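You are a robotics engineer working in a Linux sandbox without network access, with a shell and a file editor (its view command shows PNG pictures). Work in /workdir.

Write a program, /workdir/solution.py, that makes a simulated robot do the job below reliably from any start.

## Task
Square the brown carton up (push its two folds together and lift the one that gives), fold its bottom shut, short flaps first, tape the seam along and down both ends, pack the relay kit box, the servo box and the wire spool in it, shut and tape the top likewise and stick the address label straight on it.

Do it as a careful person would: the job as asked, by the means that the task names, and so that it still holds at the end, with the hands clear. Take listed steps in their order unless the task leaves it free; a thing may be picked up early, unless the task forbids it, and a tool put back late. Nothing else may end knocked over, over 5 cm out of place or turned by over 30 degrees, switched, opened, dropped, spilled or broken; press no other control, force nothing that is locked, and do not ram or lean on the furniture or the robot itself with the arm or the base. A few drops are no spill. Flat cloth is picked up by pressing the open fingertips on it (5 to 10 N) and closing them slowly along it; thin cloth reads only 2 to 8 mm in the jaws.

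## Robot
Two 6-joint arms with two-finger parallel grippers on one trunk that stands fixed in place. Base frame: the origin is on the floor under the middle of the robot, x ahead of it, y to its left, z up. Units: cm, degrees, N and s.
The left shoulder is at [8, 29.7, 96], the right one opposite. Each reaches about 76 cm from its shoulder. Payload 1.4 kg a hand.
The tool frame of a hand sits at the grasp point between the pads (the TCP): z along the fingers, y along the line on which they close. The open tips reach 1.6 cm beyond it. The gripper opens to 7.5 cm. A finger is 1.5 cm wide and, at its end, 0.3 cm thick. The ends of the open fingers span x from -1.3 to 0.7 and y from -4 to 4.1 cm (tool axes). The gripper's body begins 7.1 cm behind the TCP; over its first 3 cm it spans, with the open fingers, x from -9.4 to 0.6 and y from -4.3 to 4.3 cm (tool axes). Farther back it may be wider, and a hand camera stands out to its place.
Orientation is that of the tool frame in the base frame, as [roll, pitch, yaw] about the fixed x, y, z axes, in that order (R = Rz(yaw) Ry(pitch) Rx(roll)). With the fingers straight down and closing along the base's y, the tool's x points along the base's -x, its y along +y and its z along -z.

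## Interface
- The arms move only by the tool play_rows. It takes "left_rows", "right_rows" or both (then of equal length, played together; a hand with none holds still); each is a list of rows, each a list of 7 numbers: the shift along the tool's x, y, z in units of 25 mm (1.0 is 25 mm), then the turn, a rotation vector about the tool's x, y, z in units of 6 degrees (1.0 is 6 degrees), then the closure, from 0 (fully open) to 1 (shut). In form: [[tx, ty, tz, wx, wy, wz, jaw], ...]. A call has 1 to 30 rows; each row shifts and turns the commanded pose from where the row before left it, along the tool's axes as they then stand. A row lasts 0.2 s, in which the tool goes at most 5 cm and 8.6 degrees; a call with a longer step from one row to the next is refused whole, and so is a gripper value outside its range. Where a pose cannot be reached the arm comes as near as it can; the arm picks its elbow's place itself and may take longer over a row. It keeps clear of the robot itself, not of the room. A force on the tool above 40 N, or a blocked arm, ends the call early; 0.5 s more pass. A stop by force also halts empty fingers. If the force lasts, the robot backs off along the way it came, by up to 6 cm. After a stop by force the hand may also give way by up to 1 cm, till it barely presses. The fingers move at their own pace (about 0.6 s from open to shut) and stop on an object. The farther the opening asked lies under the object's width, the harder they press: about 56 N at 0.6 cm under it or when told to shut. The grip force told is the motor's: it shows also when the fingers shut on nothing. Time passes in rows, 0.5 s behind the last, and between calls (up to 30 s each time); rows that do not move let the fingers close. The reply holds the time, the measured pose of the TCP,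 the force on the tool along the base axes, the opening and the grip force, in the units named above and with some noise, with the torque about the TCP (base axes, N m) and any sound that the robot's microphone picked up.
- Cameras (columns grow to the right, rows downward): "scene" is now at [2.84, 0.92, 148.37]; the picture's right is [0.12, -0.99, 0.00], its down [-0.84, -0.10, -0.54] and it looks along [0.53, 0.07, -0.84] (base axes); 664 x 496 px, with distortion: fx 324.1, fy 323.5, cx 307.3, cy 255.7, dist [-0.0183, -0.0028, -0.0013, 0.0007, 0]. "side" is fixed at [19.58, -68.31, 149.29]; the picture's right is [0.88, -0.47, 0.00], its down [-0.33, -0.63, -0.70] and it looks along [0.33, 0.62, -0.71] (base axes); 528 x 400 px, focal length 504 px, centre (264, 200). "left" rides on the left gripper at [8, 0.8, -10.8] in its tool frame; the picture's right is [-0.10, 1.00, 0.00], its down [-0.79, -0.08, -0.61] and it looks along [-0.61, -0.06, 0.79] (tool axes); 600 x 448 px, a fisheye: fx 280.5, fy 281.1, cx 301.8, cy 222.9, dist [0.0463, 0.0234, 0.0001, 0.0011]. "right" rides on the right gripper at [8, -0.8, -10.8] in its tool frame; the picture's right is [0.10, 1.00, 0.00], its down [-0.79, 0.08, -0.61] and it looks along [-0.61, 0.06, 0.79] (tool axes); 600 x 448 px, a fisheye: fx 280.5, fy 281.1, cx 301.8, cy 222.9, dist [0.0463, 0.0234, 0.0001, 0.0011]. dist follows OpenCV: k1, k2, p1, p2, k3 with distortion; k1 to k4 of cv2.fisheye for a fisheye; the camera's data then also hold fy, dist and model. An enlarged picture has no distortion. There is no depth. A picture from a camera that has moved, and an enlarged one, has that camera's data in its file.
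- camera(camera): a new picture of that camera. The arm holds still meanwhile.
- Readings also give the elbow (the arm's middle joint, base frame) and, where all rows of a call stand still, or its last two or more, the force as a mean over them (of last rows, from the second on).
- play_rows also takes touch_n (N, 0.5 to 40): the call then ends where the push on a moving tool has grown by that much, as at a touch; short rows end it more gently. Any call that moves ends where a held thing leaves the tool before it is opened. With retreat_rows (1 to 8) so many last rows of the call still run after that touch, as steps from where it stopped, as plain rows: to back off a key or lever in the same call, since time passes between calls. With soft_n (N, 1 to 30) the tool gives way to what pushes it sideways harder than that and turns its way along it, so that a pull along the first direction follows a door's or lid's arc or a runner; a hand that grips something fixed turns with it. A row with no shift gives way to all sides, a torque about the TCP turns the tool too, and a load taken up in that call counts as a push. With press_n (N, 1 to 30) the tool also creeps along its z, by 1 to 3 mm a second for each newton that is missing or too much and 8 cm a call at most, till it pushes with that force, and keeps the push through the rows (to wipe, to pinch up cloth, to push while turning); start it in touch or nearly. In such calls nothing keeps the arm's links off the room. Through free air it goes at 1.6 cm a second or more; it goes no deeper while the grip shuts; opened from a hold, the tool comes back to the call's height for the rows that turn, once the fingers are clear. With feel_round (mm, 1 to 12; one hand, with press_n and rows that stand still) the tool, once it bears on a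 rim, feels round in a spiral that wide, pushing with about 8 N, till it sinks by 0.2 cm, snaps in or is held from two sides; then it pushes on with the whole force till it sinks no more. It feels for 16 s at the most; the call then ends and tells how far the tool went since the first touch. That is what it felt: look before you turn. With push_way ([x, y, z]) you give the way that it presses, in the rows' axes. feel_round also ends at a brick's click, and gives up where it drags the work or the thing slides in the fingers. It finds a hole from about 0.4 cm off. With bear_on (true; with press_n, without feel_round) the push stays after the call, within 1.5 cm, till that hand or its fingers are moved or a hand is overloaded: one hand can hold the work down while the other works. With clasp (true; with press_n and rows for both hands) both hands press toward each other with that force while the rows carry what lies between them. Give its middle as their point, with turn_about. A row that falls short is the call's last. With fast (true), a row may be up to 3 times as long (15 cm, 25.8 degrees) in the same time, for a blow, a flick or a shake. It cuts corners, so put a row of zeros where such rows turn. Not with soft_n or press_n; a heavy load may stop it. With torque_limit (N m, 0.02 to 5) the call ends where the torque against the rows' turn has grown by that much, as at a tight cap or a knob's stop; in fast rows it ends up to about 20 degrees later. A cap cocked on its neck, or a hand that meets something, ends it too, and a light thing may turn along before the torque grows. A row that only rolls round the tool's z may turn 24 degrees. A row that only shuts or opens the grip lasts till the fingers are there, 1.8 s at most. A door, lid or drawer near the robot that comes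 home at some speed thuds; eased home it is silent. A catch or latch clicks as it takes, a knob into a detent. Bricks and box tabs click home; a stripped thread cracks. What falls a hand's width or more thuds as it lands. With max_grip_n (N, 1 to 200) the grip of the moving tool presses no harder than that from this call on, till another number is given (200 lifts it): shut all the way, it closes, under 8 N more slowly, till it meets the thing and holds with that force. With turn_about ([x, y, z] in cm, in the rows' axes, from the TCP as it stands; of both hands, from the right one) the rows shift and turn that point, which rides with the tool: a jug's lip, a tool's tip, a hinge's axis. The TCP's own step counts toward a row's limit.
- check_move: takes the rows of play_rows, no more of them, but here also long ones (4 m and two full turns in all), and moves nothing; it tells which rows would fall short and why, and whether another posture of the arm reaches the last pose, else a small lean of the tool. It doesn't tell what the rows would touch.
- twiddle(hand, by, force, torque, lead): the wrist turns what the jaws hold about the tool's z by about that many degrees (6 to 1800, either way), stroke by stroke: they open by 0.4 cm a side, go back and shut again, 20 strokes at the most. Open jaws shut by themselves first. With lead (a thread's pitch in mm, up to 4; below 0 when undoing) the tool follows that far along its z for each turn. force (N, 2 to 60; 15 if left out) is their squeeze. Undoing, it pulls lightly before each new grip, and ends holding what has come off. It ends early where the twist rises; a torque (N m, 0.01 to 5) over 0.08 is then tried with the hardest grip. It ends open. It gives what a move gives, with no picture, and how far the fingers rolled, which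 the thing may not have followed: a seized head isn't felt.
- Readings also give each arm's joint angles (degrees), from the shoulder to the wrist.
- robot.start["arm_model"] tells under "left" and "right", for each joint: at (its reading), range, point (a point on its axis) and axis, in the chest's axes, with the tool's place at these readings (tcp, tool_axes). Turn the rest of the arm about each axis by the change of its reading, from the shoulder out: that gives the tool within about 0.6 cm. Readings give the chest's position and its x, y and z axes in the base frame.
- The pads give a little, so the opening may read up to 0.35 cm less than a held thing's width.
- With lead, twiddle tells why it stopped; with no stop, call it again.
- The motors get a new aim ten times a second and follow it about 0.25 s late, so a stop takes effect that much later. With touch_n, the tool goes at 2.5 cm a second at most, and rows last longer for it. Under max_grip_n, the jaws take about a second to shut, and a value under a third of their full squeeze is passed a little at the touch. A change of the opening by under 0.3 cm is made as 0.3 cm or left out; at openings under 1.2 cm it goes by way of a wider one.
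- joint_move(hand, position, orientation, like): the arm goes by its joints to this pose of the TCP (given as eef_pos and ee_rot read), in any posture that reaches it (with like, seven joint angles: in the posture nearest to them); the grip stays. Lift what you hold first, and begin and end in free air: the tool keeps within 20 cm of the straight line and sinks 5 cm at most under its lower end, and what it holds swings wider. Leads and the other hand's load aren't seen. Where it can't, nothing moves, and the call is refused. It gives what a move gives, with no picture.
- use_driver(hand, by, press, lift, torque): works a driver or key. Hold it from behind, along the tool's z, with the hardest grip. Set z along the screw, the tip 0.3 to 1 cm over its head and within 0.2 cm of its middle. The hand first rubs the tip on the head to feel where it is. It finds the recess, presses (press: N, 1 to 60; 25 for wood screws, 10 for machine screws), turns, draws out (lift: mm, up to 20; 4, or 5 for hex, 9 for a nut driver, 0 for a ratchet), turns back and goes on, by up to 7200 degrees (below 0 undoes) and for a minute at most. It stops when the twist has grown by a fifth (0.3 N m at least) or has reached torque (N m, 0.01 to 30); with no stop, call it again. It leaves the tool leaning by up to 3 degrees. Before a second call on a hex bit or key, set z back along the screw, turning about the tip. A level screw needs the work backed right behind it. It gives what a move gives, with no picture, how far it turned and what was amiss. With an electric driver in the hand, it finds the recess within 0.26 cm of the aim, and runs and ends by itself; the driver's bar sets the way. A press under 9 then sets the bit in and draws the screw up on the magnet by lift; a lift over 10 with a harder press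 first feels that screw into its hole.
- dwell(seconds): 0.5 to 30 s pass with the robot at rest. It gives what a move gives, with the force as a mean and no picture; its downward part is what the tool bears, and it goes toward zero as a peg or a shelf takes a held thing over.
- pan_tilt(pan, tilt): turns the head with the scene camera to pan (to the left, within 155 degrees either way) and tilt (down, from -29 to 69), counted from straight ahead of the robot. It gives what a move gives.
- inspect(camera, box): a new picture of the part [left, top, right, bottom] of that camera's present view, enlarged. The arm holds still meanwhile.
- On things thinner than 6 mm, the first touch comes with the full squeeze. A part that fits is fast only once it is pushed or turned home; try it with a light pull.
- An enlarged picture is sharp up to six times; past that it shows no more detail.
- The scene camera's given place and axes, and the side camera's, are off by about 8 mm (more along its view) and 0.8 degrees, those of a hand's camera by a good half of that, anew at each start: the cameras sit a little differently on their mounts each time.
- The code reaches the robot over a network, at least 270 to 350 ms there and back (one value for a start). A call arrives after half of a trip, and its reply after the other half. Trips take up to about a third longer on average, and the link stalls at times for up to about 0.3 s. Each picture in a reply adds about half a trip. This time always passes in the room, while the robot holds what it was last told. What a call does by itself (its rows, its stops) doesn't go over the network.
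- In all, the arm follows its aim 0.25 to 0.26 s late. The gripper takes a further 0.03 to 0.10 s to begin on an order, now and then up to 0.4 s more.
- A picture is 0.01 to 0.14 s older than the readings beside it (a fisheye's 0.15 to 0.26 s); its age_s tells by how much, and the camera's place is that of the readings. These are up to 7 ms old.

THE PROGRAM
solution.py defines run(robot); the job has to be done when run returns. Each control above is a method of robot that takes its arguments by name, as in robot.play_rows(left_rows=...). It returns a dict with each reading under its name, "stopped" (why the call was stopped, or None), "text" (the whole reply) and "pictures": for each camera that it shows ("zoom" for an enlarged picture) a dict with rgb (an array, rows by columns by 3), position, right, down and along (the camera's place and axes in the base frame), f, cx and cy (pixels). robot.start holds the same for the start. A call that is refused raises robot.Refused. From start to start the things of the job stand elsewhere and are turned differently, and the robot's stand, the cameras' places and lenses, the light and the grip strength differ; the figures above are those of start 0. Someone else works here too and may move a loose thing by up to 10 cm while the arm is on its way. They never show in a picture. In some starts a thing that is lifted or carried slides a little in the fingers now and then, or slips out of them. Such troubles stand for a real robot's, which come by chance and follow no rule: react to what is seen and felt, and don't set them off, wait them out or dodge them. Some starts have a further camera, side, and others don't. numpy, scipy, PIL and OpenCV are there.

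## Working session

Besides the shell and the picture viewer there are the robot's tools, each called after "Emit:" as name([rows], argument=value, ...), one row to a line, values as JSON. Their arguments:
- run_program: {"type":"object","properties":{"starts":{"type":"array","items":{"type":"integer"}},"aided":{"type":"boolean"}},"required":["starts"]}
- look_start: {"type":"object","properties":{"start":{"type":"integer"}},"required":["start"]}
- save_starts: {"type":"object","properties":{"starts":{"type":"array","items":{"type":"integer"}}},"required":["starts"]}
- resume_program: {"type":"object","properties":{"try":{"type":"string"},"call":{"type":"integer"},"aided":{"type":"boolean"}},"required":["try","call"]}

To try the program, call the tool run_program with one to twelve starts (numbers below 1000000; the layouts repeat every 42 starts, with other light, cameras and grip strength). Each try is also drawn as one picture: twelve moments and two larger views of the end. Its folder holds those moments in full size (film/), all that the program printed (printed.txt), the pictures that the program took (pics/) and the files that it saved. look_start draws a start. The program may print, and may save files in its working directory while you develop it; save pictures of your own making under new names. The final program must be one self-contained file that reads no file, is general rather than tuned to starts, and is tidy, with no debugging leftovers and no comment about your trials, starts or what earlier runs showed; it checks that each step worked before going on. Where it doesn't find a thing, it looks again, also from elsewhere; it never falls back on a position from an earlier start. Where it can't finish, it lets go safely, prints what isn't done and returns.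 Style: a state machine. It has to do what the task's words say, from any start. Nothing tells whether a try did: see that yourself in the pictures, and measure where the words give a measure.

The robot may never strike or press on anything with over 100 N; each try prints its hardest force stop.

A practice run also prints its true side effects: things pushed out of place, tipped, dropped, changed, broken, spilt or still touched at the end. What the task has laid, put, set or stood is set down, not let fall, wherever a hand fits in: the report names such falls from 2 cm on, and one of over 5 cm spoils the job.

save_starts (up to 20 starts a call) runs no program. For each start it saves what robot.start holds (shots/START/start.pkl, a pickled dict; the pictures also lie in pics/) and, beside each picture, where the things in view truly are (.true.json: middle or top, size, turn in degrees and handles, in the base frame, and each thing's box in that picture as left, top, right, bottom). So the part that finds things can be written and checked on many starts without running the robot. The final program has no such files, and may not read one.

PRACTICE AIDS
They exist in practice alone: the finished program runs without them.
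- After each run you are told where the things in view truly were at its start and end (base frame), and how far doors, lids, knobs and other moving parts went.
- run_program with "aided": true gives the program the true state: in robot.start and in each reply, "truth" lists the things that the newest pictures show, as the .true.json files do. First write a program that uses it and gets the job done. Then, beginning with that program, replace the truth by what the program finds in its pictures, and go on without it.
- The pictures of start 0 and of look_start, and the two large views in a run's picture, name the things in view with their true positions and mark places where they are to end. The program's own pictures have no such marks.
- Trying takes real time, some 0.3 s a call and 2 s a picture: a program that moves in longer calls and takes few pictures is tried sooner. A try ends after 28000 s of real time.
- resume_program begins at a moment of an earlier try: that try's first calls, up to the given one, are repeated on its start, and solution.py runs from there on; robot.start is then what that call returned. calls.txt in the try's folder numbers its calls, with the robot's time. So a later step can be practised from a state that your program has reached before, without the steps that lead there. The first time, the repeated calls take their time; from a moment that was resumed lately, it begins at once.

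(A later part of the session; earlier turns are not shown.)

Emit:
run_program(starts=[16,17,19,23,24,26,29,31,37,40,21,7], aided=true)

```text
start 16: the program ran to its end; ended at 799 s after 265 calls; force stops 2, the hardest at 50 N; side effects: none; picture: runs/071_start16/film.png
truly, at the start (base frame, cm): brown carton middle [41.7, -5.6, 74.2], turned -81.0 degrees; relay kit box middle [42.9, 15.4, 75.5], turned 63.0 degrees; brown carton inside top [37.3, -6.3, 81.8], turned -81.0 degrees; servo box middle [54.7, 30.7, 75.7], turned -83.0 degrees; wire spool middle [41.7, 31.1, 75.6], turned 75.0 degrees; address label middle [56.2, 15.6, 81.5], turned -80.0 degrees; brown carton left bottom flap middle [32.9, -4.0, 74.8], turned to 0.0 degrees (shut 90.0, open 0.0); brown carton front bottom flap middle [33.0, -7.0, 74.2], turned to 0.0 degrees (shut 90.0, open 0.0); brown carton left wall middle [41.3, -2.6, 74.8], turned to 2.0 degrees (shut 90.0, open 0.0); brown carton back bottom flap middle [35.3, -21.8, 75.1], turned to 0.0 degrees (shut 90.0, open 0.0); brown carton right bottom flap middle [36.2, -24.7, 74.4], turned to -0.0 degrees (shut 90.0, open 0.0); brown carton back wall middle [44.1, -20.4, 75.1], turned to 178.0 degrees (shut 90.0, open 0.0); brown carton left top flap middle [49.7, -1.3, 74.8], turned to 0.0 degrees (shut 90.0, open 0.0); brown carton front top flap middle [50.5, -4.2, 74.2], turned to 0.0 degrees (shut 90.0, open 0.0); label feeder middle [58.7, 16.1, 77.7], turned -80.0 degrees; brown carton right wall middle [44.6, -23.4, 74.4], turned to 2.0 degrees (shut 90.0, open 0.0)
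truly, at the end (base frame, cm): brown carton middle [43.9, -17.8, 86.6], turned -31.0 degrees; relay kit box middle [42.9, 15.4, 75.5], turned 63.0 degrees; brown carton inside top [47.8, -11.2, 91.1], turned -31.0 degrees; servo box middle [54.7, 30.7, 75.7], turned -83.0 degrees; wire spool middle [41.7, 31.1, 75.6], turned 75.0 degrees; address label middle [56.2, 15.6, 81.5], turned -80.0 degrees
truly, parts that move: brown carton left bottom flap turns from 90 (shut) to 0 (open) degrees: 0 at the start, 0 to 146.2 on the way, 90.1 at the end; brown carton front bottom flap turns from 90 (shut) to 0 (open) degrees: 0 at the start, 0 to 90.3 on the way, 90.2 at the end; brown carton left wall turns from 90 (shut) to 0 (open) degrees: 2 at the start, 2 to 135 on the way, 88.1 at the end; brown carton back bottom flap turns from 90 (shut) to 0 (open) degrees: 0 at the start, -16.7 to 90.3 on the way, 90.3 at the end; brown carton right bottom flap turns from 90 (shut) to 0 (open) degrees: -0 at the start, -0 to 149.6 on the way, 90.5 at the end; brown carton back wall turns from 90 (shut) to 0 (open) degrees: 178 at the start, 45 to 178 on the way, 91.9 at the end; brown carton left top flap turns from 90 (shut) to 0 (open) degrees: 0 at the start, -0.6 to 0 on the way, -0.5 at the end; brown carton front top flap turns from 90 (shut) to 0 (open) degrees: 0 at the start, -2.2 to 3.4 on the way, 1.1 at the end
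end None False ['turn_over: there is no room to work on the carton', 'turn_over: there is no room to work on the carton', 'turn_over: there is no room to work on the carton', 'turn_over: there is no room to work on the carton']

start 17: the program ran to its end; ended at 457 s after 178 calls; force stops 0; side effects: none; picture: runs/071_start17/film.png
truly, at the start (base frame, cm): brown carton middle [39.5, -1.7, 74.2], turned -83.0 degrees; relay kit box middle [47.3, 17.8, 75.5], turned 46.0 degrees; brown carton inside top [35.0, -2.2, 81.8], turned -83.0 degrees; servo box middle [37.9, 36.8, 75.7], turned -101.0 degrees; wire spool middle [54.3, 30.2, 75.6], turned 31.0 degrees; address label middle [58.7, 15.9, 81.5], turned -98.0 degrees; brown carton front bottom flap middle [30.6, -2.7, 74.2], turned to 0.0 degrees (shut 90.0, open 0.0); brown carton left bottom flap middle [30.7, 0.3, 74.8], turned to 0.0 degrees (shut 90.0, open 0.0); brown carton back bottom flap middle [32.4, -17.6, 75.1], turned to 0.0 degrees (shut 90.0, open 0.0); brown carton right bottom flap middle [33.2, -20.6, 74.4], turned to -0.0 degrees (shut 90.0, open 0.0); brown carton left wall middle [39.1, 1.3, 74.8], turned to 2.0 degrees (shut 90.0, open 0.0); brown carton back wall middle [41.2, -16.5, 75.1], turned to 178.0 degrees (shut 90.0, open 0.0); brown carton right wall middle [41.6, -19.6, 74.4], turned to 2.0 degrees (shut 90.0, open 0.0); brown carton left top flap middle [47.5, 2.3, 74.8], turned to 0.0 degrees (shut 90.0, open 0.0); brown carton front top flap middle [48.3, -0.6, 74.2], turned to 0.0 degrees (shut 90.0, open 0.0); brown carton back top flap middle [50.1, -15.5, 75.1], turned to 0.0 degrees (shut 90.0, open 0.0)
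truly, at the end (base frame, cm): brown carton middle [36.1, -10.3, 86.6], turned -104.0 degrees; relay kit box middle [47.3, 17.8, 75.5], turned 46.0 degrees; brown carton inside top [43.5, -12.1, 91.1], turned -104.0 degrees; servo box middle [37.9, 36.8, 75.7], turned -101.0 degrees; wire spool middle [54.3, 30.2, 75.6], turned 31.0 degrees; address label middle [58.7, 15.9, 81.5], turned -98.0 degrees; brown carton right bottom flap middle [39.7, -25.2, 95.1], turned to -1.4 degrees (shut 90.0, open 0.0); brown carton back bottom flap middle [48.8, -19.3, 95.5], turned to -3.8 degrees (shut 90.0, open 0.0)
truly, parts that move: brown carton front bottom flap turns from 90 (shut) to 0 (open) degrees: 0 at the start, -3.6 to 0.4 on the way, -0.6 at the end; brown carton left bottom flap turns from 90 (shut) to 0 (open) degrees: 0 at the start, -1.2 to 0 on the way, -1.2 at the end; brown carton back bottom flap turns from 90 (shut) to 0 (open) degrees: 0 at the start, -14 to 1 on the way, -3.8 at the end; brown carton right bottom flap turns from 90 (shut) to 0 (open) degrees: -0 at the start, -1.7 to 0.1 on the way, -1.4 at the end; brown carton left wall turns from 90 (shut) to 0 (open) degrees: 2 at the start, 2 to 113.9 on the way, 67.1 at the end; brown carton back wall turns from 90 (shut) to 0 (open) degrees: 178 at the start, 66.1 to 178 on the way, 112.9 at the end; brown carton right wall turns from 90 (shut) to 0 (open) degrees: 2 at the start, 2 to 113.9 on the way, 67.1 at the end; brown carton left top flap turns from 90 (shut) to 0 (open) degrees: 0 at the start, -1.3 to 4.3 on the way, 0.8 at the end
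end None False ['park_gun: the gun is not where it was', 'true_up: the flap was missed', 'true_up: the flap was missed', 'true_up: the flap was missed']

start 19: the program ran to its end; ended at 1723 s after 628 calls; force stops 0; side effects: none; picture: runs/071_start19/film.png
truly, at the start (base frame, cm): brown carton middle [39.6, -1.4, 74.2], turned -85.0 degrees; relay kit box middle [45.0, 22.9, 75.5], turned 159.0 degrees; brown carton inside top [35.1, -1.8, 81.8], turned -85.0 degrees; servo box middle [31.2, 15.1, 75.7], turned 42.0 degrees; wire spool middle [35.6, 25.1, 75.6], turned 98.0 degrees; address label middle [59.2, 21.2, 81.5], turned -114.0 degrees; brown carton left bottom flap middle [30.9, 0.9, 74.8], turned to 0.0 degrees (shut 90.0, open 0.0); brown carton front bottom flap middle [30.7, -2.1, 74.2], turned to 0.0 degrees (shut 90.0, open 0.0); brown carton left wall middle [39.3, 1.6, 74.8], turned to 2.0 degrees (shut 90.0, open 0.0); brown carton back bottom flap middle [32.0, -17.1, 75.1], turned to 0.0 degrees (shut 90.0, open 0.0); brown carton back wall middle [40.9, -16.3, 75.1], turned to 178.0 degrees (shut 90.0, open 0.0); brown carton left top flap middle [47.8, 2.4, 74.8], turned to 0.0 degrees (shut 90.0, open 0.0); brown carton front top flap middle [48.4, -0.6, 74.2], turned to 0.0 degrees (shut 90.0, open 0.0); brown carton back top flap middle [49.7, -15.5, 75.1], turned to 0.0 degrees (shut 90.0, open 0.0); label feeder middle [61.6, 20.1, 77.7], turned -114.0 degrees; red tape gun middle [49.0, -37.7, 76.9], turned 26.0 degrees
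truly, at the end (base frame, cm): brown carton middle [38.6, -18.6, 79.2], turned 135.0 degrees; relay kit box middle [36.9, -11.4, 76.2], turned -47.0 degrees; brown carton inside top [44.0, -13.2, 74.8], turned 135.0 degrees; servo box middle [48.3, -10.5, 76.3], turned 135.0 degrees; wire spool middle [43.2, -18.8, 76.3], turned -120.0 degrees; address label middle [45.8, -11.3, 84.5], turned -134.0 degrees
truly, parts that move: brown carton left bottom flap turns from 90 (shut) to 0 (open) degrees: 0 at the start, 0 to 153.1 on the way, 89.7 at the end; brown carton front bottom flap turns from 90 (shut) to 0 (open) degrees: 0 at the start, -0.4 to 90.5 on the way, 90 at the end; brown carton left wall turns from 90 (shut) to 0 (open) degrees: 2 at the start, 2 to 133 on the way, 89.1 at the end; brown carton back bottom flap turns from 90 (shut) to 0 (open) degrees: 0 at the start, -14.3 to 90.4 on the way, 90 at the end; brown carton back wall turns from 90 (shut) to 0 (open) degrees: 178 at the start, 47 to 178 on the way, 90.9 at the end; brown carton left top flap turns from 90 (shut) to 0 (open) degrees: 0 at the start, 0 to 147.1 on the way, 90 at the end; brown carton front top flap turns from 90 (shut) to 0 (open) degrees: 0 at the start, -14.5 to 90.3 on the way, 90.2 at the end; brown carton back top flap turns from 90 (shut) to 0 (open) degrees: 0 at the start, 0 to 90.3 on the way, 90.3 at the end
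end None True ['Done: the label is 1 degrees off the seam.']

start 23: the program ran to its end; ended at 283 s after 112 calls; force stops 0; side effects: none; picture: runs/071_start23/film.png
truly, at the start (base frame, cm): brown carton middle [39.5, -8.5, 74.2], turned -90.0 degrees; relay kit box middle [41.6, 21.1, 75.5], turned -92.0 degrees; brown carton inside top [35.0, -8.5, 81.8], turned -90.0 degrees; servo box middle [25.5, 7.0, 75.7], turned 37.0 degrees; wire spool middle [27.4, 26.7, 75.6], turned 25.0 degrees; address label middle [50.5, 12.5, 81.5], turned -90.0 degrees; label feeder middle [53.1, 12.5, 77.7], turned -90.0 degrees; brown carton back bottom flap middle [30.6, -23.5, 75.1], turned to 0.0 degrees (shut 90.0, open 0.0); brown carton front bottom flap middle [30.6, -8.5, 74.2], turned to 0.0 degrees (shut 90.0, open 0.0); brown carton left bottom flap middle [31.0, -5.5, 74.8], turned to 0.0 degrees (shut 90.0, open 0.0); brown carton back wall middle [39.5, -23.5, 75.1], turned to 178.0 degrees (shut 90.0, open 0.0); brown carton left wall middle [39.5, -5.5, 74.8], turned to 2.0 degrees (shut 90.0, open 0.0); brown carton right bottom flap middle [31.0, -26.5, 74.4], turned to -0.0 degrees (shut 90.0, open 0.0); brown carton right wall middle [39.5, -26.5, 74.4], turned to 2.0 degrees (shut 90.0, open 0.0); brown carton back top flap middle [48.4, -23.5, 75.1], turned to 0.0 degrees (shut 90.0, open 0.0); brown carton left top flap middle [48.0, -5.5, 74.8], turned to 0.0 degrees (shut 90.0, open 0.0)
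truly, at the end (base frame, cm): brown carton middle [39.5, -8.5, 74.2], turned -90.0 degrees; relay kit box middle [41.6, 21.1, 75.5], turned -92.0 degrees; brown carton inside top [35.0, -8.5, 81.8], turned -90.0 degrees; servo box middle [25.5, 7.0, 75.7], turned 37.0 degrees; wire spool middle [27.4, 26.7, 75.6], turned 25.0 degrees; address label middle [50.5, 12.5, 81.5], turned -90.0 degrees
truly, parts that move: brown carton back bottom flap turns from 90 (shut) to 0 (open) degrees: 0 at the start, 0 to 0 on the way, 0 at the end; brown carton front bottom flap turns from 90 (shut) to 0 (open) degrees: 0 at the start, 0 to 0 on the way, 0 at the end; brown carton left bottom flap turns from 90 (shut) to 0 (open) degrees: 0 at the start, 0 to 0 on the way, 0 at the end; brown carton back wall turns from 90 (shut) to 0 (open) degrees: 178 at the start, 178 to 178 on the way, 178 at the end; brown carton left wall turns from 90 (shut) to 0 (open) degrees: 2 at the start, 2 to 2 on the way, 2 at the end; brown carton right bottom flap turns from 90 (shut) to 0 (open) degrees: -0 at the start, -0 to -0 on the way, -0 at the end; brown carton right wall turns from 90 (shut) to 0 (open) degrees: 2 at the start, 2 to 2 on the way, 2 at the end; brown carton back top flap turns from 90 (shut) to 0 (open) degrees: 0 at the start, 0 to 0 on the way, 0 at the end
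end None False ['calibrate: the right arm cannot be calibrated', 'calibrate: the right arm cannot be calibrated', 'calibrate: the right arm cannot be calibrated', 'calibrate: the right arm cannot be calibrated']

start 24: the program ran to its end; ended at 833 s after 268 calls; force stops 0; side effects: none; picture: runs/071_start24/film.png
truly, at the start (base frame, cm): brown carton middle [46.8, -8.3, 74.2], turned -90.0 degrees; relay kit box middle [55.4, 9.2, 75.5], turned -66.0 degrees; brown carton inside top [42.3, -8.3, 81.8], turned -90.0 degrees; servo box middle [41.0, 9.3, 75.7], turned -10.0 degrees; wire spool middle [37.3, 18.3, 75.6], turned 134.0 degrees; address label middle [66.5, 7.9, 81.5], turned -65.0 degrees; brown carton back bottom flap middle [37.9, -23.3, 75.1], turned to 0.0 degrees (shut 90.0, open 0.0); brown carton front bottom flap middle [37.9, -8.3, 74.2], turned to 0.0 degrees (shut 90.0, open 0.0); brown carton left bottom flap middle [38.3, -5.3, 74.8], turned to 0.0 degrees (shut 90.0, open 0.0); brown carton back wall middle [46.8, -23.2, 75.1], turned to 178.0 degrees (shut 90.0, open 0.0); brown carton left wall middle [46.7, -5.2, 74.8], turned to 2.0 degrees (shut 90.0, open 0.0); brown carton right wall middle [46.8, -26.3, 74.4], turned to 2.0 degrees (shut 90.0, open 0.0); brown carton back top flap middle [55.7, -23.2, 75.1], turned to 0.0 degrees (shut 90.0, open 0.0); brown carton left top flap middle [55.2, -5.2, 74.8], turned to 0.0 degrees (shut 90.0, open 0.0); brown carton front top flap middle [55.6, -8.2, 74.2], turned to 0.0 degrees (shut 90.0, open 0.0); red tape gun middle [54.0, -40.7, 76.9], turned -2.0 degrees
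truly, at the end (base frame, cm): brown carton middle [40.5, -21.3, 86.6], turned -39.0 degrees; relay kit box middle [55.5, 9.4, 75.5], turned -66.0 degrees; brown carton inside top [45.3, -15.3, 91.1], turned -39.0 degrees; servo box middle [41.0, 9.3, 75.7], turned -10.0 degrees; wire spool middle [37.3, 18.3, 75.6], turned 134.0 degrees; address label middle [66.5, 7.9, 81.5], turned -65.0 degrees
truly, parts that move: brown carton back bottom flap turns from 90 (shut) to 0 (open) degrees: 0 at the start, -12 to 90.4 on the way, 90.3 at the end; brown carton front bottom flap turns from 90 (shut) to 0 (open) degrees: 0 at the start, -2 to 90.4 on the way, 90.2 at the end; brown carton left bottom flap turns from 90 (shut) to 0 (open) degrees: 0 at the start, 0 to 146.2 on the way, 90.2 at the end; brown carton back wall turns from 90 (shut) to 0 (open) degrees: 178 at the start, 45.2 to 178 on the way, 92 at the end; brown carton left wall turns from 90 (shut) to 0 (open) degrees: 2 at the start, 2 to 134.8 on the way, 88 at the end; brown carton right wall turns from 90 (shut) to 0 (open) degrees: 2 at the start, 2 to 134.8 on the way, 88 at the end; brown carton back top flap turns from 90 (shut) to 0 (open) degrees: 0 at the start, -1.6 to 7.2 on the way, -0.6 at the end; brown carton left top flap turns from 90 (shut) to 0 (open) degrees: 0 at the start, 0 to 1.7 on the way, 0.2 at the end
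end None False ['turn_over: there is no room to work on the carton', 'turn_over: there is no room to work on the carton', 'turn_over: there is no room to work on the carton', 'turn_over: there is no room to work on the carton']

start 26: the program ran to its end; ended at 960 s after 314 calls; force stops 0; side effects: none; picture: runs/071_start26/film.png
truly, at the start (base frame, cm): relay kit box middle [46.6, 16.2, 75.5], turned -15.0 degrees; brown carton inside top [49.3, -5.8, 81.8], turned -131.0 degrees; servo box middle [34.2, 1.1, 75.7], turned -91.0 degrees; wire spool middle [36.7, 9.1, 75.6], turned 179.0 degrees; address label middle [64.6, 14.1, 81.5], turned -73.0 degrees; brown carton back bottom flap middle [36.2, -14.3, 75.1], turned to 0.0 degrees (shut 90.0, open 0.0); brown carton right bottom flap middle [34.6, -16.9, 74.4], turned to -0.0 degrees (shut 90.0, open 0.0); brown carton front bottom flap middle [46.0, -2.9, 74.2], turned to 0.0 degrees (shut 90.0, open 0.0); brown carton back wall middle [43.0, -20.1, 75.1], turned to 178.0 degrees (shut 90.0, open 0.0); brown carton left bottom flap middle [48.2, -0.9, 74.8], turned to 0.0 degrees (shut 90.0, open 0.0); brown carton right wall middle [41.0, -22.4, 74.4], turned to 2.0 degrees (shut 90.0, open 0.0); brown carton left wall middle [54.7, -6.4, 74.8], turned to 2.0 degrees (shut 90.0, open 0.0); label feeder middle [67.1, 14.9, 77.7], turned -73.0 degrees; brown carton back top flap middle [49.7, -25.9, 75.1], turned to 0.0 degrees (shut 90.0, open 0.0); brown carton right top flap middle [47.5, -27.9, 74.4], turned to -0.0 degrees (shut 90.0, open 0.0); brown carton front top flap middle [59.5, -14.5, 74.2], turned to 0.0 degrees (shut 90.0, open 0.0)
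truly, at the end (base frame, cm): brown carton middle [40.5, -24.6, 86.6], turned -36.0 degrees; relay kit box middle [46.6, 16.2, 75.5], turned -15.0 degrees; brown carton inside top [45.0, -18.3, 91.1], turned -36.0 degrees; servo box middle [33.0, 1.5, 75.7], turned -104.0 degrees; wire spool middle [36.7, 9.1, 75.6], turned 179.0 degrees; address label middle [64.6, 14.1, 81.5], turned -73.0 degrees
truly, parts that move: brown carton back bottom flap turns from 90 (shut) to 0 (open) degrees: 0 at the start, -13.9 to 90.4 on the way, 90.3 at the end; brown carton right bottom flap turns from 90 (shut) to 0 (open) degrees: -0 at the start, -0 to 152.2 on the way, 91.9 at the end; brown carton front bottom flap turns from 90 (shut) to 0 (open) degrees: 0 at the start, -1.8 to 90.4 on the way, 90.3 at the end; brown carton back wall turns from 90 (shut) to 0 (open) degrees: 178 at the start, 45 to 178 on the way, 91.4 at the end; brown carton left bottom flap turns from 90 (shut) to 0 (open) degrees: 0 at the start, 0 to 141 on the way, 90.3 at the end; brown carton right wall turns from 90 (shut) to 0 (open) degrees: 2 at the start, 2 to 135 on the way, 88.6 at the end; brown carton left wall turns from 90 (shut) to 0 (open) degrees: 2 at the start, 2 to 135 on the way, 88.6 at the end; brown carton back top flap turns from 90 (shut) to 0 (open) degrees: 0 at the start, -1.2 to 4 on the way, -1 at the end
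end turn_over False ['square_up: the carton stayed flat', 'turn_over: there is no room to work on the carton', 'turn_over: there is no room to work on the carton', 'turn_over: there is no room to work on the carton']

start 29: the program ran to its end; ended at 846 s after 275 calls; force stops 0; side effects: none; picture: runs/071_start29/film.png
truly, at the start (base frame, cm): relay kit box middle [42.1, 11.1, 75.5], turned -83.0 degrees; brown carton inside top [40.8, -9.6, 81.8], turned -112.0 degrees; servo box middle [39.7, 28.8, 75.7], turned 168.0 degrees; wire spool middle [31.8, 9.0, 75.6], turned 112.0 degrees; address label middle [56.6, 15.8, 81.5], turned -100.0 degrees; brown carton back bottom flap middle [31.0, -21.8, 75.1], turned to 0.0 degrees (shut 90.0, open 0.0); brown carton front bottom flap middle [36.7, -7.9, 74.2], turned to 0.0 degrees (shut 90.0, open 0.0); brown carton left bottom flap middle [38.2, -5.3, 74.8], turned to 0.0 degrees (shut 90.0, open 0.0); brown carton right bottom flap middle [30.2, -24.7, 74.4], turned to -0.0 degrees (shut 90.0, open 0.0); brown carton back wall middle [39.2, -25.2, 75.1], turned to 178.0 degrees (shut 90.0, open 0.0); brown carton left wall middle [46.0, -8.5, 74.8], turned to 2.0 degrees (shut 90.0, open 0.0); brown carton right wall middle [38.0, -28.0, 74.4], turned to 2.0 degrees (shut 90.0, open 0.0); brown carton back top flap middle [47.4, -28.5, 75.1], turned to 0.0 degrees (shut 90.0, open 0.0); brown carton front top flap middle [53.1, -14.7, 74.2], turned to 0.0 degrees (shut 90.0, open 0.0); brown carton left top flap middle [53.9, -11.7, 74.8], turned to 0.0 degrees (shut 90.0, open 0.0); brown carton right top flap middle [45.9, -31.2, 74.4], turned to -0.0 degrees (shut 90.0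, open 0.0)
truly, at the end (base frame, cm): brown carton middle [39.8, -18.7, 86.6], turned -36.0 degrees; relay kit box middle [42.1, 11.1, 75.5], turned -83.0 degrees; brown carton inside top [44.3, -12.4, 91.1], turned -36.0 degrees; servo box middle [39.7, 28.8, 75.7], turned 168.0 degrees; wire spool middle [31.8, 9.0, 75.6], turned 112.0 degrees; address label middle [56.6, 15.8, 81.5], turned -100.0 degrees
truly, parts that move: brown carton back bottom flap turns from 90 (shut) to 0 (open) degrees: 0 at the start, -15.2 to 90.4 on the way, 90.3 at the end; brown carton front bottom flap turns from 90 (shut) to 0 (open) degrees: 0 at the start, -2 to 90.4 on the way, 90.2 at the end; brown carton left bottom flap turns from 90 (shut) to 0 (open) degrees: 0 at the start, -1.6 to 148.3 on the way, 90.2 at the end; brown carton right bottom flap turns from 90 (shut) to 0 (open) degrees: -0 at the start, -0 to 150.3 on the way, 90.9 at the end; brown carton back wall turns from 90 (shut) to 0 (open) degrees: 178 at the start, 45.8 to 178 on the way, 92.2 at the end; brown carton left wall turns from 90 (shut) to 0 (open) degrees: 2 at the start, 2 to 134.2 on the way, 87.8 at the end; brown carton right wall turns from 90 (shut) to 0 (open) degrees: 2 at the start, 2 to 134.2 on the way, 87.8 at the end; brown carton back top flap turns from 90 (shut) to 0 (open) degrees: 0 at the start, -1 to 6.4 on the way, -0.8 at the end
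end None False ['turn_over: there is no room to work on the carton', 'turn_over: there is no room to work on the carton', 'turn_over: there is no room to work on the carton', 'turn_over: there is no room to work on the carton']

start 31: the program ran to its end; ended at 973 s after 320 calls; force stops 0; side effects: none; picture: runs/071_start31/film.png
truly, at the start (base frame, cm): brown carton middle [49.8, -7.1, 74.2], turned -75.0 degrees; relay kit box middle [46.3, 28.3, 75.5], turned 28.0 degrees; brown carton inside top [45.5, -8.3, 81.8], turned -75.0 degrees; servo box middle [56.4, 21.2, 75.7], turned 19.0 degrees; wire spool middle [55.1, 13.0, 75.6], turned -80.0 degrees; address label middle [65.9, 16.4, 81.5], turned -86.0 degrees; brown carton left bottom flap middle [40.8, -6.4, 74.8], turned to 0.0 degrees (shut 90.0, open 0.0); brown carton front bottom flap middle [41.2, -9.4, 74.2], turned to 0.0 degrees (shut 90.0, open 0.0); brown carton left wall middle [49.0, -4.2, 74.8], turned to 2.0 degrees (shut 90.0, open 0.0); brown carton back bottom flap middle [45.0, -23.9, 75.1], turned to 0.0 degrees (shut 90.0, open 0.0); brown carton left top flap middle [57.2, -2.0, 74.8], turned to 0.0 degrees (shut 90.0, open 0.0); brown carton back wall middle [53.6, -21.6, 75.1], turned to 178.0 degrees (shut 90.0, open 0.0); brown carton front top flap middle [58.4, -4.8, 74.2], turned to 0.0 degrees (shut 90.0, open 0.0); label feeder middle [68.5, 16.6, 77.7], turned -86.0 degrees; brown carton back top flap middle [62.2, -19.3, 75.1], turned to 0.0 degrees (shut 90.0, open 0.0)
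truly, at the end (base frame, cm): brown carton middle [44.1, -21.4, 86.6], turned -30.0 degrees; relay kit box middle [46.3, 28.3, 75.5], turned 28.0 degrees; brown carton inside top [47.9, -14.8, 91.1], turned -30.0 degrees; servo box middle [56.4, 21.2, 75.7], turned 19.0 degrees; wire spool middle [55.1, 13.0, 75.6], turned -80.0 degrees; address label middle [65.9, 16.4, 81.5], turned -86.0 degrees
truly, parts that move: brown carton left bottom flap turns from 90 (shut) to 0 (open) degrees: 0 at the start, -2 to 141.1 on the way, 90 at the end; brown carton front bottom flap turns from 90 (shut) to 0 (open) degrees: 0 at the start, -0.3 to 90.3 on the way, 90.1 at the end; brown carton left wall turns from 90 (shut) to 0 (open) degrees: 2 at the start, 2 to 135 on the way, 87.4 at the end; brown carton back bottom flap turns from 90 (shut) to 0 (open) degrees: 0 at the start, -15.8 to 90.3 on the way, 90.3 at the end; brown carton left top flap turns from 90 (shut) to 0 (open) degrees: 0 at the start, -1.4 to 0 on the way, -1 at the end; brown carton back wall turns from 90 (shut) to 0 (open) degrees: 178 at the start, 45 to 178 on the way, 92.6 at the end; brown carton front top flap turns from 90 (shut) to 0 (open) degrees: 0 at the start, -3.4 to 4.6 on the way, 0.7 at the end; brown carton back top flap turns from 90 (shut) to 0 (open) degrees: 0 at the start, -1.1 to 4.5 on the way, -0.7 at the end
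end None False ['turn_over: there is no room to work on the carton', 'turn_over: there is no room to work on the carton', 'turn_over: there is no room to work on the carton', 'turn_over: there is no room to work on the carton']

start 37: the program ran to its end; ended at 828 s after 262 calls; force stops 0; side effects: post gun is still touched; picture: runs/071_start37/film.png
truly, at the start (base frame, cm): relay kit box middle [43.4, 6.6, 75.5], turned -97.0 degrees; brown carton inside top [47.6, -13.1, 81.8], turned -88.0 degrees; servo box middle [42.7, 18.6, 75.7], turned -157.0 degrees; wire spool middle [53.0, 7.8, 75.6], turned 101.0 degrees; address label middle [66.9, 9.7, 81.5], turned -84.0 degrees; brown carton left bottom flap middle [43.5, -10.2, 74.8], turned to 0.0 degrees (shut 90.0, open 0.0); brown carton front bottom flap middle [43.2, -13.2, 74.2], turned to 0.0 degrees (shut 90.0, open 0.0); brown carton back bottom flap middle [43.7, -28.2, 75.1], turned to 0.0 degrees (shut 90.0, open 0.0); brown carton left wall middle [52.0, -9.9, 74.8], turned to 2.0 degrees (shut 90.0, open 0.0); brown carton right bottom flap middle [44.2, -31.2, 74.4], turned to -0.0 degrees (shut 90.0, open 0.0); brown carton back wall middle [52.6, -27.9, 75.1], turned to 178.0 degrees (shut 90.0, open 0.0); brown carton left top flap middle [60.5, -9.6, 74.8], turned to 0.0 degrees (shut 90.0, open 0.0); label feeder middle [69.5, 10.0, 77.7], turned -84.0 degrees; brown carton right wall middle [52.7, -30.9, 74.4], turned to 2.0 degrees (shut 90.0, open 0.0); brown carton front top flap middle [60.9, -12.6, 74.2], turned to 0.0 degrees (shut 90.0, open 0.0)
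truly, at the end (base frame, cm): brown carton middle [34.9, -20.2, 86.6], turned -50.0 degrees; relay kit box middle [43.4, 6.6, 75.5], turned -97.0 degrees; brown carton inside top [40.8, -15.3, 91.1], turned -50.0 degrees; servo box middle [42.7, 18.6, 75.7], turned -157.0 degrees; wire spool middle [53.0, 7.8, 75.6], turned 101.0 degrees; address label middle [66.9, 9.7, 81.5], turned -84.0 degrees; brown carton left bottom flap middle [36.4, -10.0, 91.5], turned to 87.2 degrees (shut 90.0, open 0.0); brown carton back bottom flap middle [44.3, -12.3, 94.0], turned to 53.2 degrees (shut 90.0, open 0.0); brown carton front bottom flap middle [37.2, -18.3, 94.0], turned to 53.3 degrees (shut 90.0, open 0.0); red tape gun middle [46.4, -13.2, 103.0], turned 74.0 degrees; brown carton left wall middle [33.9, -7.1, 86.6], turned to 90.0 degrees (shut 90.0, open 0.0); brown carton right bottom flap middle [45.2, -20.6, 91.4], turned to 88.6 degrees (shut 90.0, open 0.0); brown carton back wall middle [46.7, -10.4, 86.6], turned to 90.0 degrees (shut 90.0, open 0.0); brown carton left top flap middle [33.9, -7.1, 78.2], turned to 0.3 degrees (shut 90.0, open 0.0); brown carton right wall middle [47.6, -23.5, 86.6], turned to 90.0 degrees (shut 90.0, open 0.0); brown carton back top flap middle [46.6, -10.4, 77.8], turned to 0.8 degrees (shut 90.0, open 0.0)
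truly, parts that move: brown carton left bottom flap turns from 90 (shut) to 0 (open) degrees: 0 at the start, -0.2 to 145.9 on the way, 87.2 at the end; brown carton front bottom flap turns from 90 (shut) to 0 (open) degrees: 0 at the start, -5.6 to 90.3 on the way, 53.3 at the end; brown carton back bottom flap turns from 90 (shut) to 0 (open) degrees: 0 at the start, -18.8 to 90.3 on the way, 53.2 at the end; brown carton left wall turns from 90 (shut) to 0 (open) degrees: 2 at the start, 2 to 135 on the way, 90 at the end; brown carton right bottom flap turns from 90 (shut) to 0 (open) degrees: -0 at the start, -0 to 146.1 on the way, 88.6 at the end; brown carton back wall turns from 90 (shut) to 0 (open) degrees: 178 at the start, 45 to 178 on the way, 90 at the end; brown carton left top flap turns from 90 (shut) to 0 (open) degrees: 0 at the start, -1.4 to 0.4 on the way, 0.3 at the end; brown carton right wall turns from 90 (shut) to 0 (open) degrees: 2 at the start, 2 to 135 on the way, 90 at the end
end fetch_gun False ['tape: the tape does not stick', 'fetch_gun: no free way for the right arm', 'fetch_gun: no free way for the right arm', 'fetch_gun: no free way for the right arm']

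start 40: the program ran to its end; ended at 1925 s after 666 calls; force stops 0; side effects: none; picture: runs/071_start40/film.png
truly, at the start (base frame, cm): brown carton middle [38.7, 2.3, 74.2], turned -97.0 degrees; relay kit box middle [34.1, 21.4, 75.5], turned 162.0 degrees; brown carton inside top [34.3, 2.9, 81.8], turned -97.0 degrees; servo box middle [33.3, 32.9, 75.7], turned -94.0 degrees; wire spool middle [21.5, 30.6, 75.6], turned 92.0 degrees; address label middle [45.4, 28.8, 81.5], turned -101.0 degrees; brown carton left bottom flap middle [30.7, 6.4, 74.8], turned to 0.0 degrees (shut 90.0, open 0.0); brown carton front bottom flap middle [29.9, 3.4, 74.2], turned to 0.0 degrees (shut 90.0, open 0.0); brown carton left wall middle [39.1, 5.3, 74.8], turned to 2.0 degrees (shut 90.0, open 0.0); brown carton back bottom flap middle [28.0, -11.4, 75.1], turned to 0.0 degrees (shut 90.0, open 0.0); label feeder middle [47.9, 28.3, 77.7], turned -101.0 degrees; brown carton right bottom flap middle [28.0, -14.5, 74.4], turned to -0.0 degrees (shut 90.0, open 0.0); brown carton back wall middle [36.8, -12.5, 75.1], turned to 178.0 degrees (shut 90.0, open 0.0); brown carton right wall middle [36.5, -15.5, 74.4], turned to 2.0 degrees (shut 90.0, open 0.0); brown carton left top flap middle [47.5, 4.3, 74.8], turned to 0.0 degrees (shut 90.0, open 0.0); brown carton front top flap middle [47.5, 1.2, 74.2], turned to 0.0 degrees (shut 90.0, open 0.0)
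truly, at the end (base frame, cm): relay kit box middle [49.3, -17.1, 76.2], turned -47.0 degrees; brown carton inside top [42.9, -15.9, 74.8], turned -44.0 degrees; servo box middle [40.2, -18.4, 76.3], turned 135.0 degrees; wire spool middle [44.5, -11.4, 76.2], turned 6.0 degrees; address label middle [45.4, 28.8, 81.5], turned -101.0 degrees
truly, parts that move: brown carton left bottom flap turns from 90 (shut) to 0 (open) degrees: 0 at the start, -0.1 to 148.5 on the way, 89.7 at the end; brown carton front bottom flap turns from 90 (shut) to 0 (open) degrees: 0 at the start, -0.2 to 90.3 on the way, 90 at the end; brown carton left wall turns from 90 (shut) to 0 (open) degrees: 2 at the start, 2 to 134.5 on the way, 87.4 at the end; brown carton back bottom flap turns from 90 (shut) to 0 (open) degrees: 0 at the start, -17.9 to 90.3 on the way, 90 at the end; brown carton right bottom flap turns from 90 (shut) to 0 (open) degrees: -0 at the start, -0 to 146.7 on the way, 89.7 at the end; brown carton back wall turns from 90 (shut) to 0 (open) degrees: 178 at the start, 45.5 to 178 on the way, 92.6 at the end; brown carton right wall turns from 90 (shut) to 0 (open) degrees: 2 at the start, 2 to 134.5 on the way, 87.5 at the end; brown carton left top flap turns from 90 (shut) to 0 (open) degrees: 0 at the start, -1.6 to 146.5 on the way, 90 at the end
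end peel True ['put: the relay kit box has slipped from the hand', 'put: the relay kit box has slipped from the hand', 'peel: there is no room to work on the carton', 'peel: there is no room to work on the carton']

start 21: the program ran to its end; ended at 964 s after 389 calls; force stops 0; side effects: none; picture: runs/071_start21/film.png
truly, at the start (base frame, cm): relay kit box middle [47.8, -8.3, 75.5], turned -79.0 degrees; brown carton inside top [32.0, -17.7, 81.8], turned -132.0 degrees; servo box middle [64.2, -5.1, 75.7], turned 149.0 degrees; wire spool middle [56.4, 0.8, 75.6], turned -105.0 degrees; address label middle [60.2, -23.6, 81.5], turned -125.0 degrees; brown carton back wall middle [25.3, -31.9, 75.1], turned to 178.0 degrees (shut 90.0, open 0.0); brown carton back top flap middle [32.0, -37.8, 75.1], turned to 0.0 degrees (shut 90.0, open 0.0); brown carton left bottom flap middle [31.0, -12.8, 74.8], turned to 0.0 degrees (shut 90.0, open 0.0); brown carton front top flap middle [41.9, -26.6, 74.2], turned to 0.0 degrees (shut 90.0, open 0.0); brown carton left wall middle [37.3, -18.4, 74.8], turned to 2.0 degrees (shut 90.0, open 0.0); brown carton left top flap middle [43.7, -24.1, 74.8], turned to 0.0 degrees (shut 90.0, open 0.0); brown carton back bottom flap middle [18.7, -26.0, 75.1], turned to 0.0 degrees (shut 90.0, open 0.0); brown carton front bottom flap middle [28.7, -14.8, 74.2], turned to 0.0 degrees (shut 90.0, open 0.0); label feeder middle [62.3, -25.1, 77.7], turned -125.0 degrees; red tape gun middle [12.0, -59.2, 76.9], turned -33.0 degrees; leaflet middle [47.5, -68.1, 87.3], turned -138.0 degrees
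truly, at the end (base frame, cm): brown carton middle [36.2, -29.5, 86.6], turned -45.0 degrees; relay kit box middle [49.0, -4.8, 75.5], turned -83.0 degrees; brown carton inside top [41.6, -24.1, 91.1], turned -45.0 degrees; servo box middle [64.2, -5.1, 75.7], turned 149.0 degrees; wire spool middle [56.4, 0.8, 75.6], turned -105.0 degrees; address label middle [60.2, -23.6, 81.5], turned -125.0 degrees
truly, parts that move: brown carton back wall turns from 90 (shut) to 0 (open) degrees: 178 at the start, 45.9 to 178 on the way, 92.4 at the end; brown carton back top flap turns from 90 (shut) to 0 (open) degrees: 0 at the start, -1.1 to 7.7 on the way, -0.9 at the end; brown carton left bottom flap turns from 90 (shut) to 0 (open) degrees: 0 at the start, -0.1 to 141.7 on the way, 90.4 at the end; brown carton front top flap turns from 90 (shut) to 0 (open) degrees: 0 at the start, -1.4 to 4.6 on the way, 1.3 at the end; brown carton left wall turns from 90 (shut) to 0 (open) degrees: 2 at the start, 2 to 134.1 on the way, 87.6 at the end; brown carton left top flap turns from 90 (shut) to 0 (open) degrees: 0 at the start, -2 to 0 on the way, -1 at the end; brown carton back bottom flap turns from 90 (shut) to 0 (open) degrees: 0 at the start, -16.2 to 90.4 on the way, 90.4 at the end; brown carton front bottom flap turns from 90 (shut) to 0 (open) degrees: 0 at the start, -3.1 to 90.4 on the way, 90.1 at the end
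end None False ['turn_over: there is no room to work on the carton', 'turn_over: there is no room to work on the carton', 'turn_over: there is no room to work on the carton', 'turn_over: there is no room to work on the carton']

start 7: the program ran to its end; ended at 1687 s after 623 calls; force stops 0; side effects: none; picture: runs/071_start7/film.png
truly, at the start (base frame, cm): relay kit box middle [53.0, 24.8, 75.5], turned -142.0 degrees; brown carton inside top [52.7, -8.6, 81.8], turned 173.0 degrees; servo box middle [39.2, 9.6, 75.7], turned -47.0 degrees; wire spool middle [29.7, 13.5, 75.6], turned 159.0 degrees; address label middle [55.5, 12.5, 81.5], turned -90.0 degrees; brown carton back wall middle [37.2, -11.1, 75.1], turned to 178.0 degrees (shut 90.0, open 0.0); brown carton right wall middle [34.2, -10.7, 74.4], turned to 2.0 degrees (shut 90.0, open 0.0); brown carton right top flap middle [33.2, -19.1, 74.4], turned to -0.0 degrees (shut 90.0, open 0.0); brown carton back top flap middle [36.1, -19.9, 75.1], turned to 0.0 degrees (shut 90.0, open 0.0); brown carton right bottom flap middle [35.3, -2.3, 74.4], turned to -0.0 degrees (shut 90.0, open 0.0); brown carton back bottom flap middle [38.4, -2.3, 75.1], turned to 0.0 degrees (shut 90.0, open 0.0); label feeder middle [58.1, 12.5, 77.7], turned -90.0 degrees; brown carton front top flap middle [51.0, -21.8, 74.2], turned to 0.0 degrees (shut 90.0, open 0.0); brown carton left wall middle [55.1, -13.4, 74.8], turned to 2.0 degrees (shut 90.0, open 0.0); brown carton front bottom flap middle [53.3, -4.2, 74.2], turned to 0.0 degrees (shut 90.0, open 0.0); brown carton left top flap middle [54.0, -21.8, 74.8], turned to 0.0 degrees (shut 90.0, open 0.0)
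truly, at the end (base frame, cm): brown carton middle [46.9, -10.6, 79.2], turned -47.0 degrees; brown carton inside top [41.3, -15.8, 74.8], turned -47.0 degrees; servo box middle [37.8, -18.3, 76.3], turned -50.0 degrees; wire spool middle [43.8, -11.3, 76.2], turned 52.0 degrees; address label middle [43.7, -13.5, 84.5], turned -138.0 degrees
truly, parts that move: brown carton back wall turns from 90 (shut) to 0 (open) degrees: 178 at the start, 45.4 to 178 on the way, 92.3 at the end; brown carton right wall turns from 90 (shut) to 0 (open) degrees: 2 at the start, 2 to 134.6 on the way, 87.7 at the end; brown carton right top flap turns from 90 (shut) to 0 (open) degrees: -0 at the start, -0.3 to 143.8 on the way, 90 at the end; brown carton back top flap turns from 90 (shut) to 0 (open) degrees: 0 at the start, -1.4 to 90.3 on the way, 89.9 at the end; brown carton right bottom flap turns from 90 (shut) to 0 (open) degrees: -0 at the start, -0.5 to 148 on the way, 89.7 at the end; brown carton back bottom flap turns from 90 (shut) to 0 (open) degrees: 0 at the start, -13.6 to 90.4 on the way, 90 at the end; brown carton front top flap turns from 90 (shut) to 0 (open) degrees: 0 at the start, -14 to 90.3 on the way, 90.3 at the end; brown carton left wall turns from 90 (shut) to 0 (open) degrees: 2 at the start, 2 to 134.6 on the way, 87.7 at the end
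end None True ['put: the carton has been moved', 'pick: the wire spool is not where it was', 'Done: the label is 0 degrees off the seam.']
```

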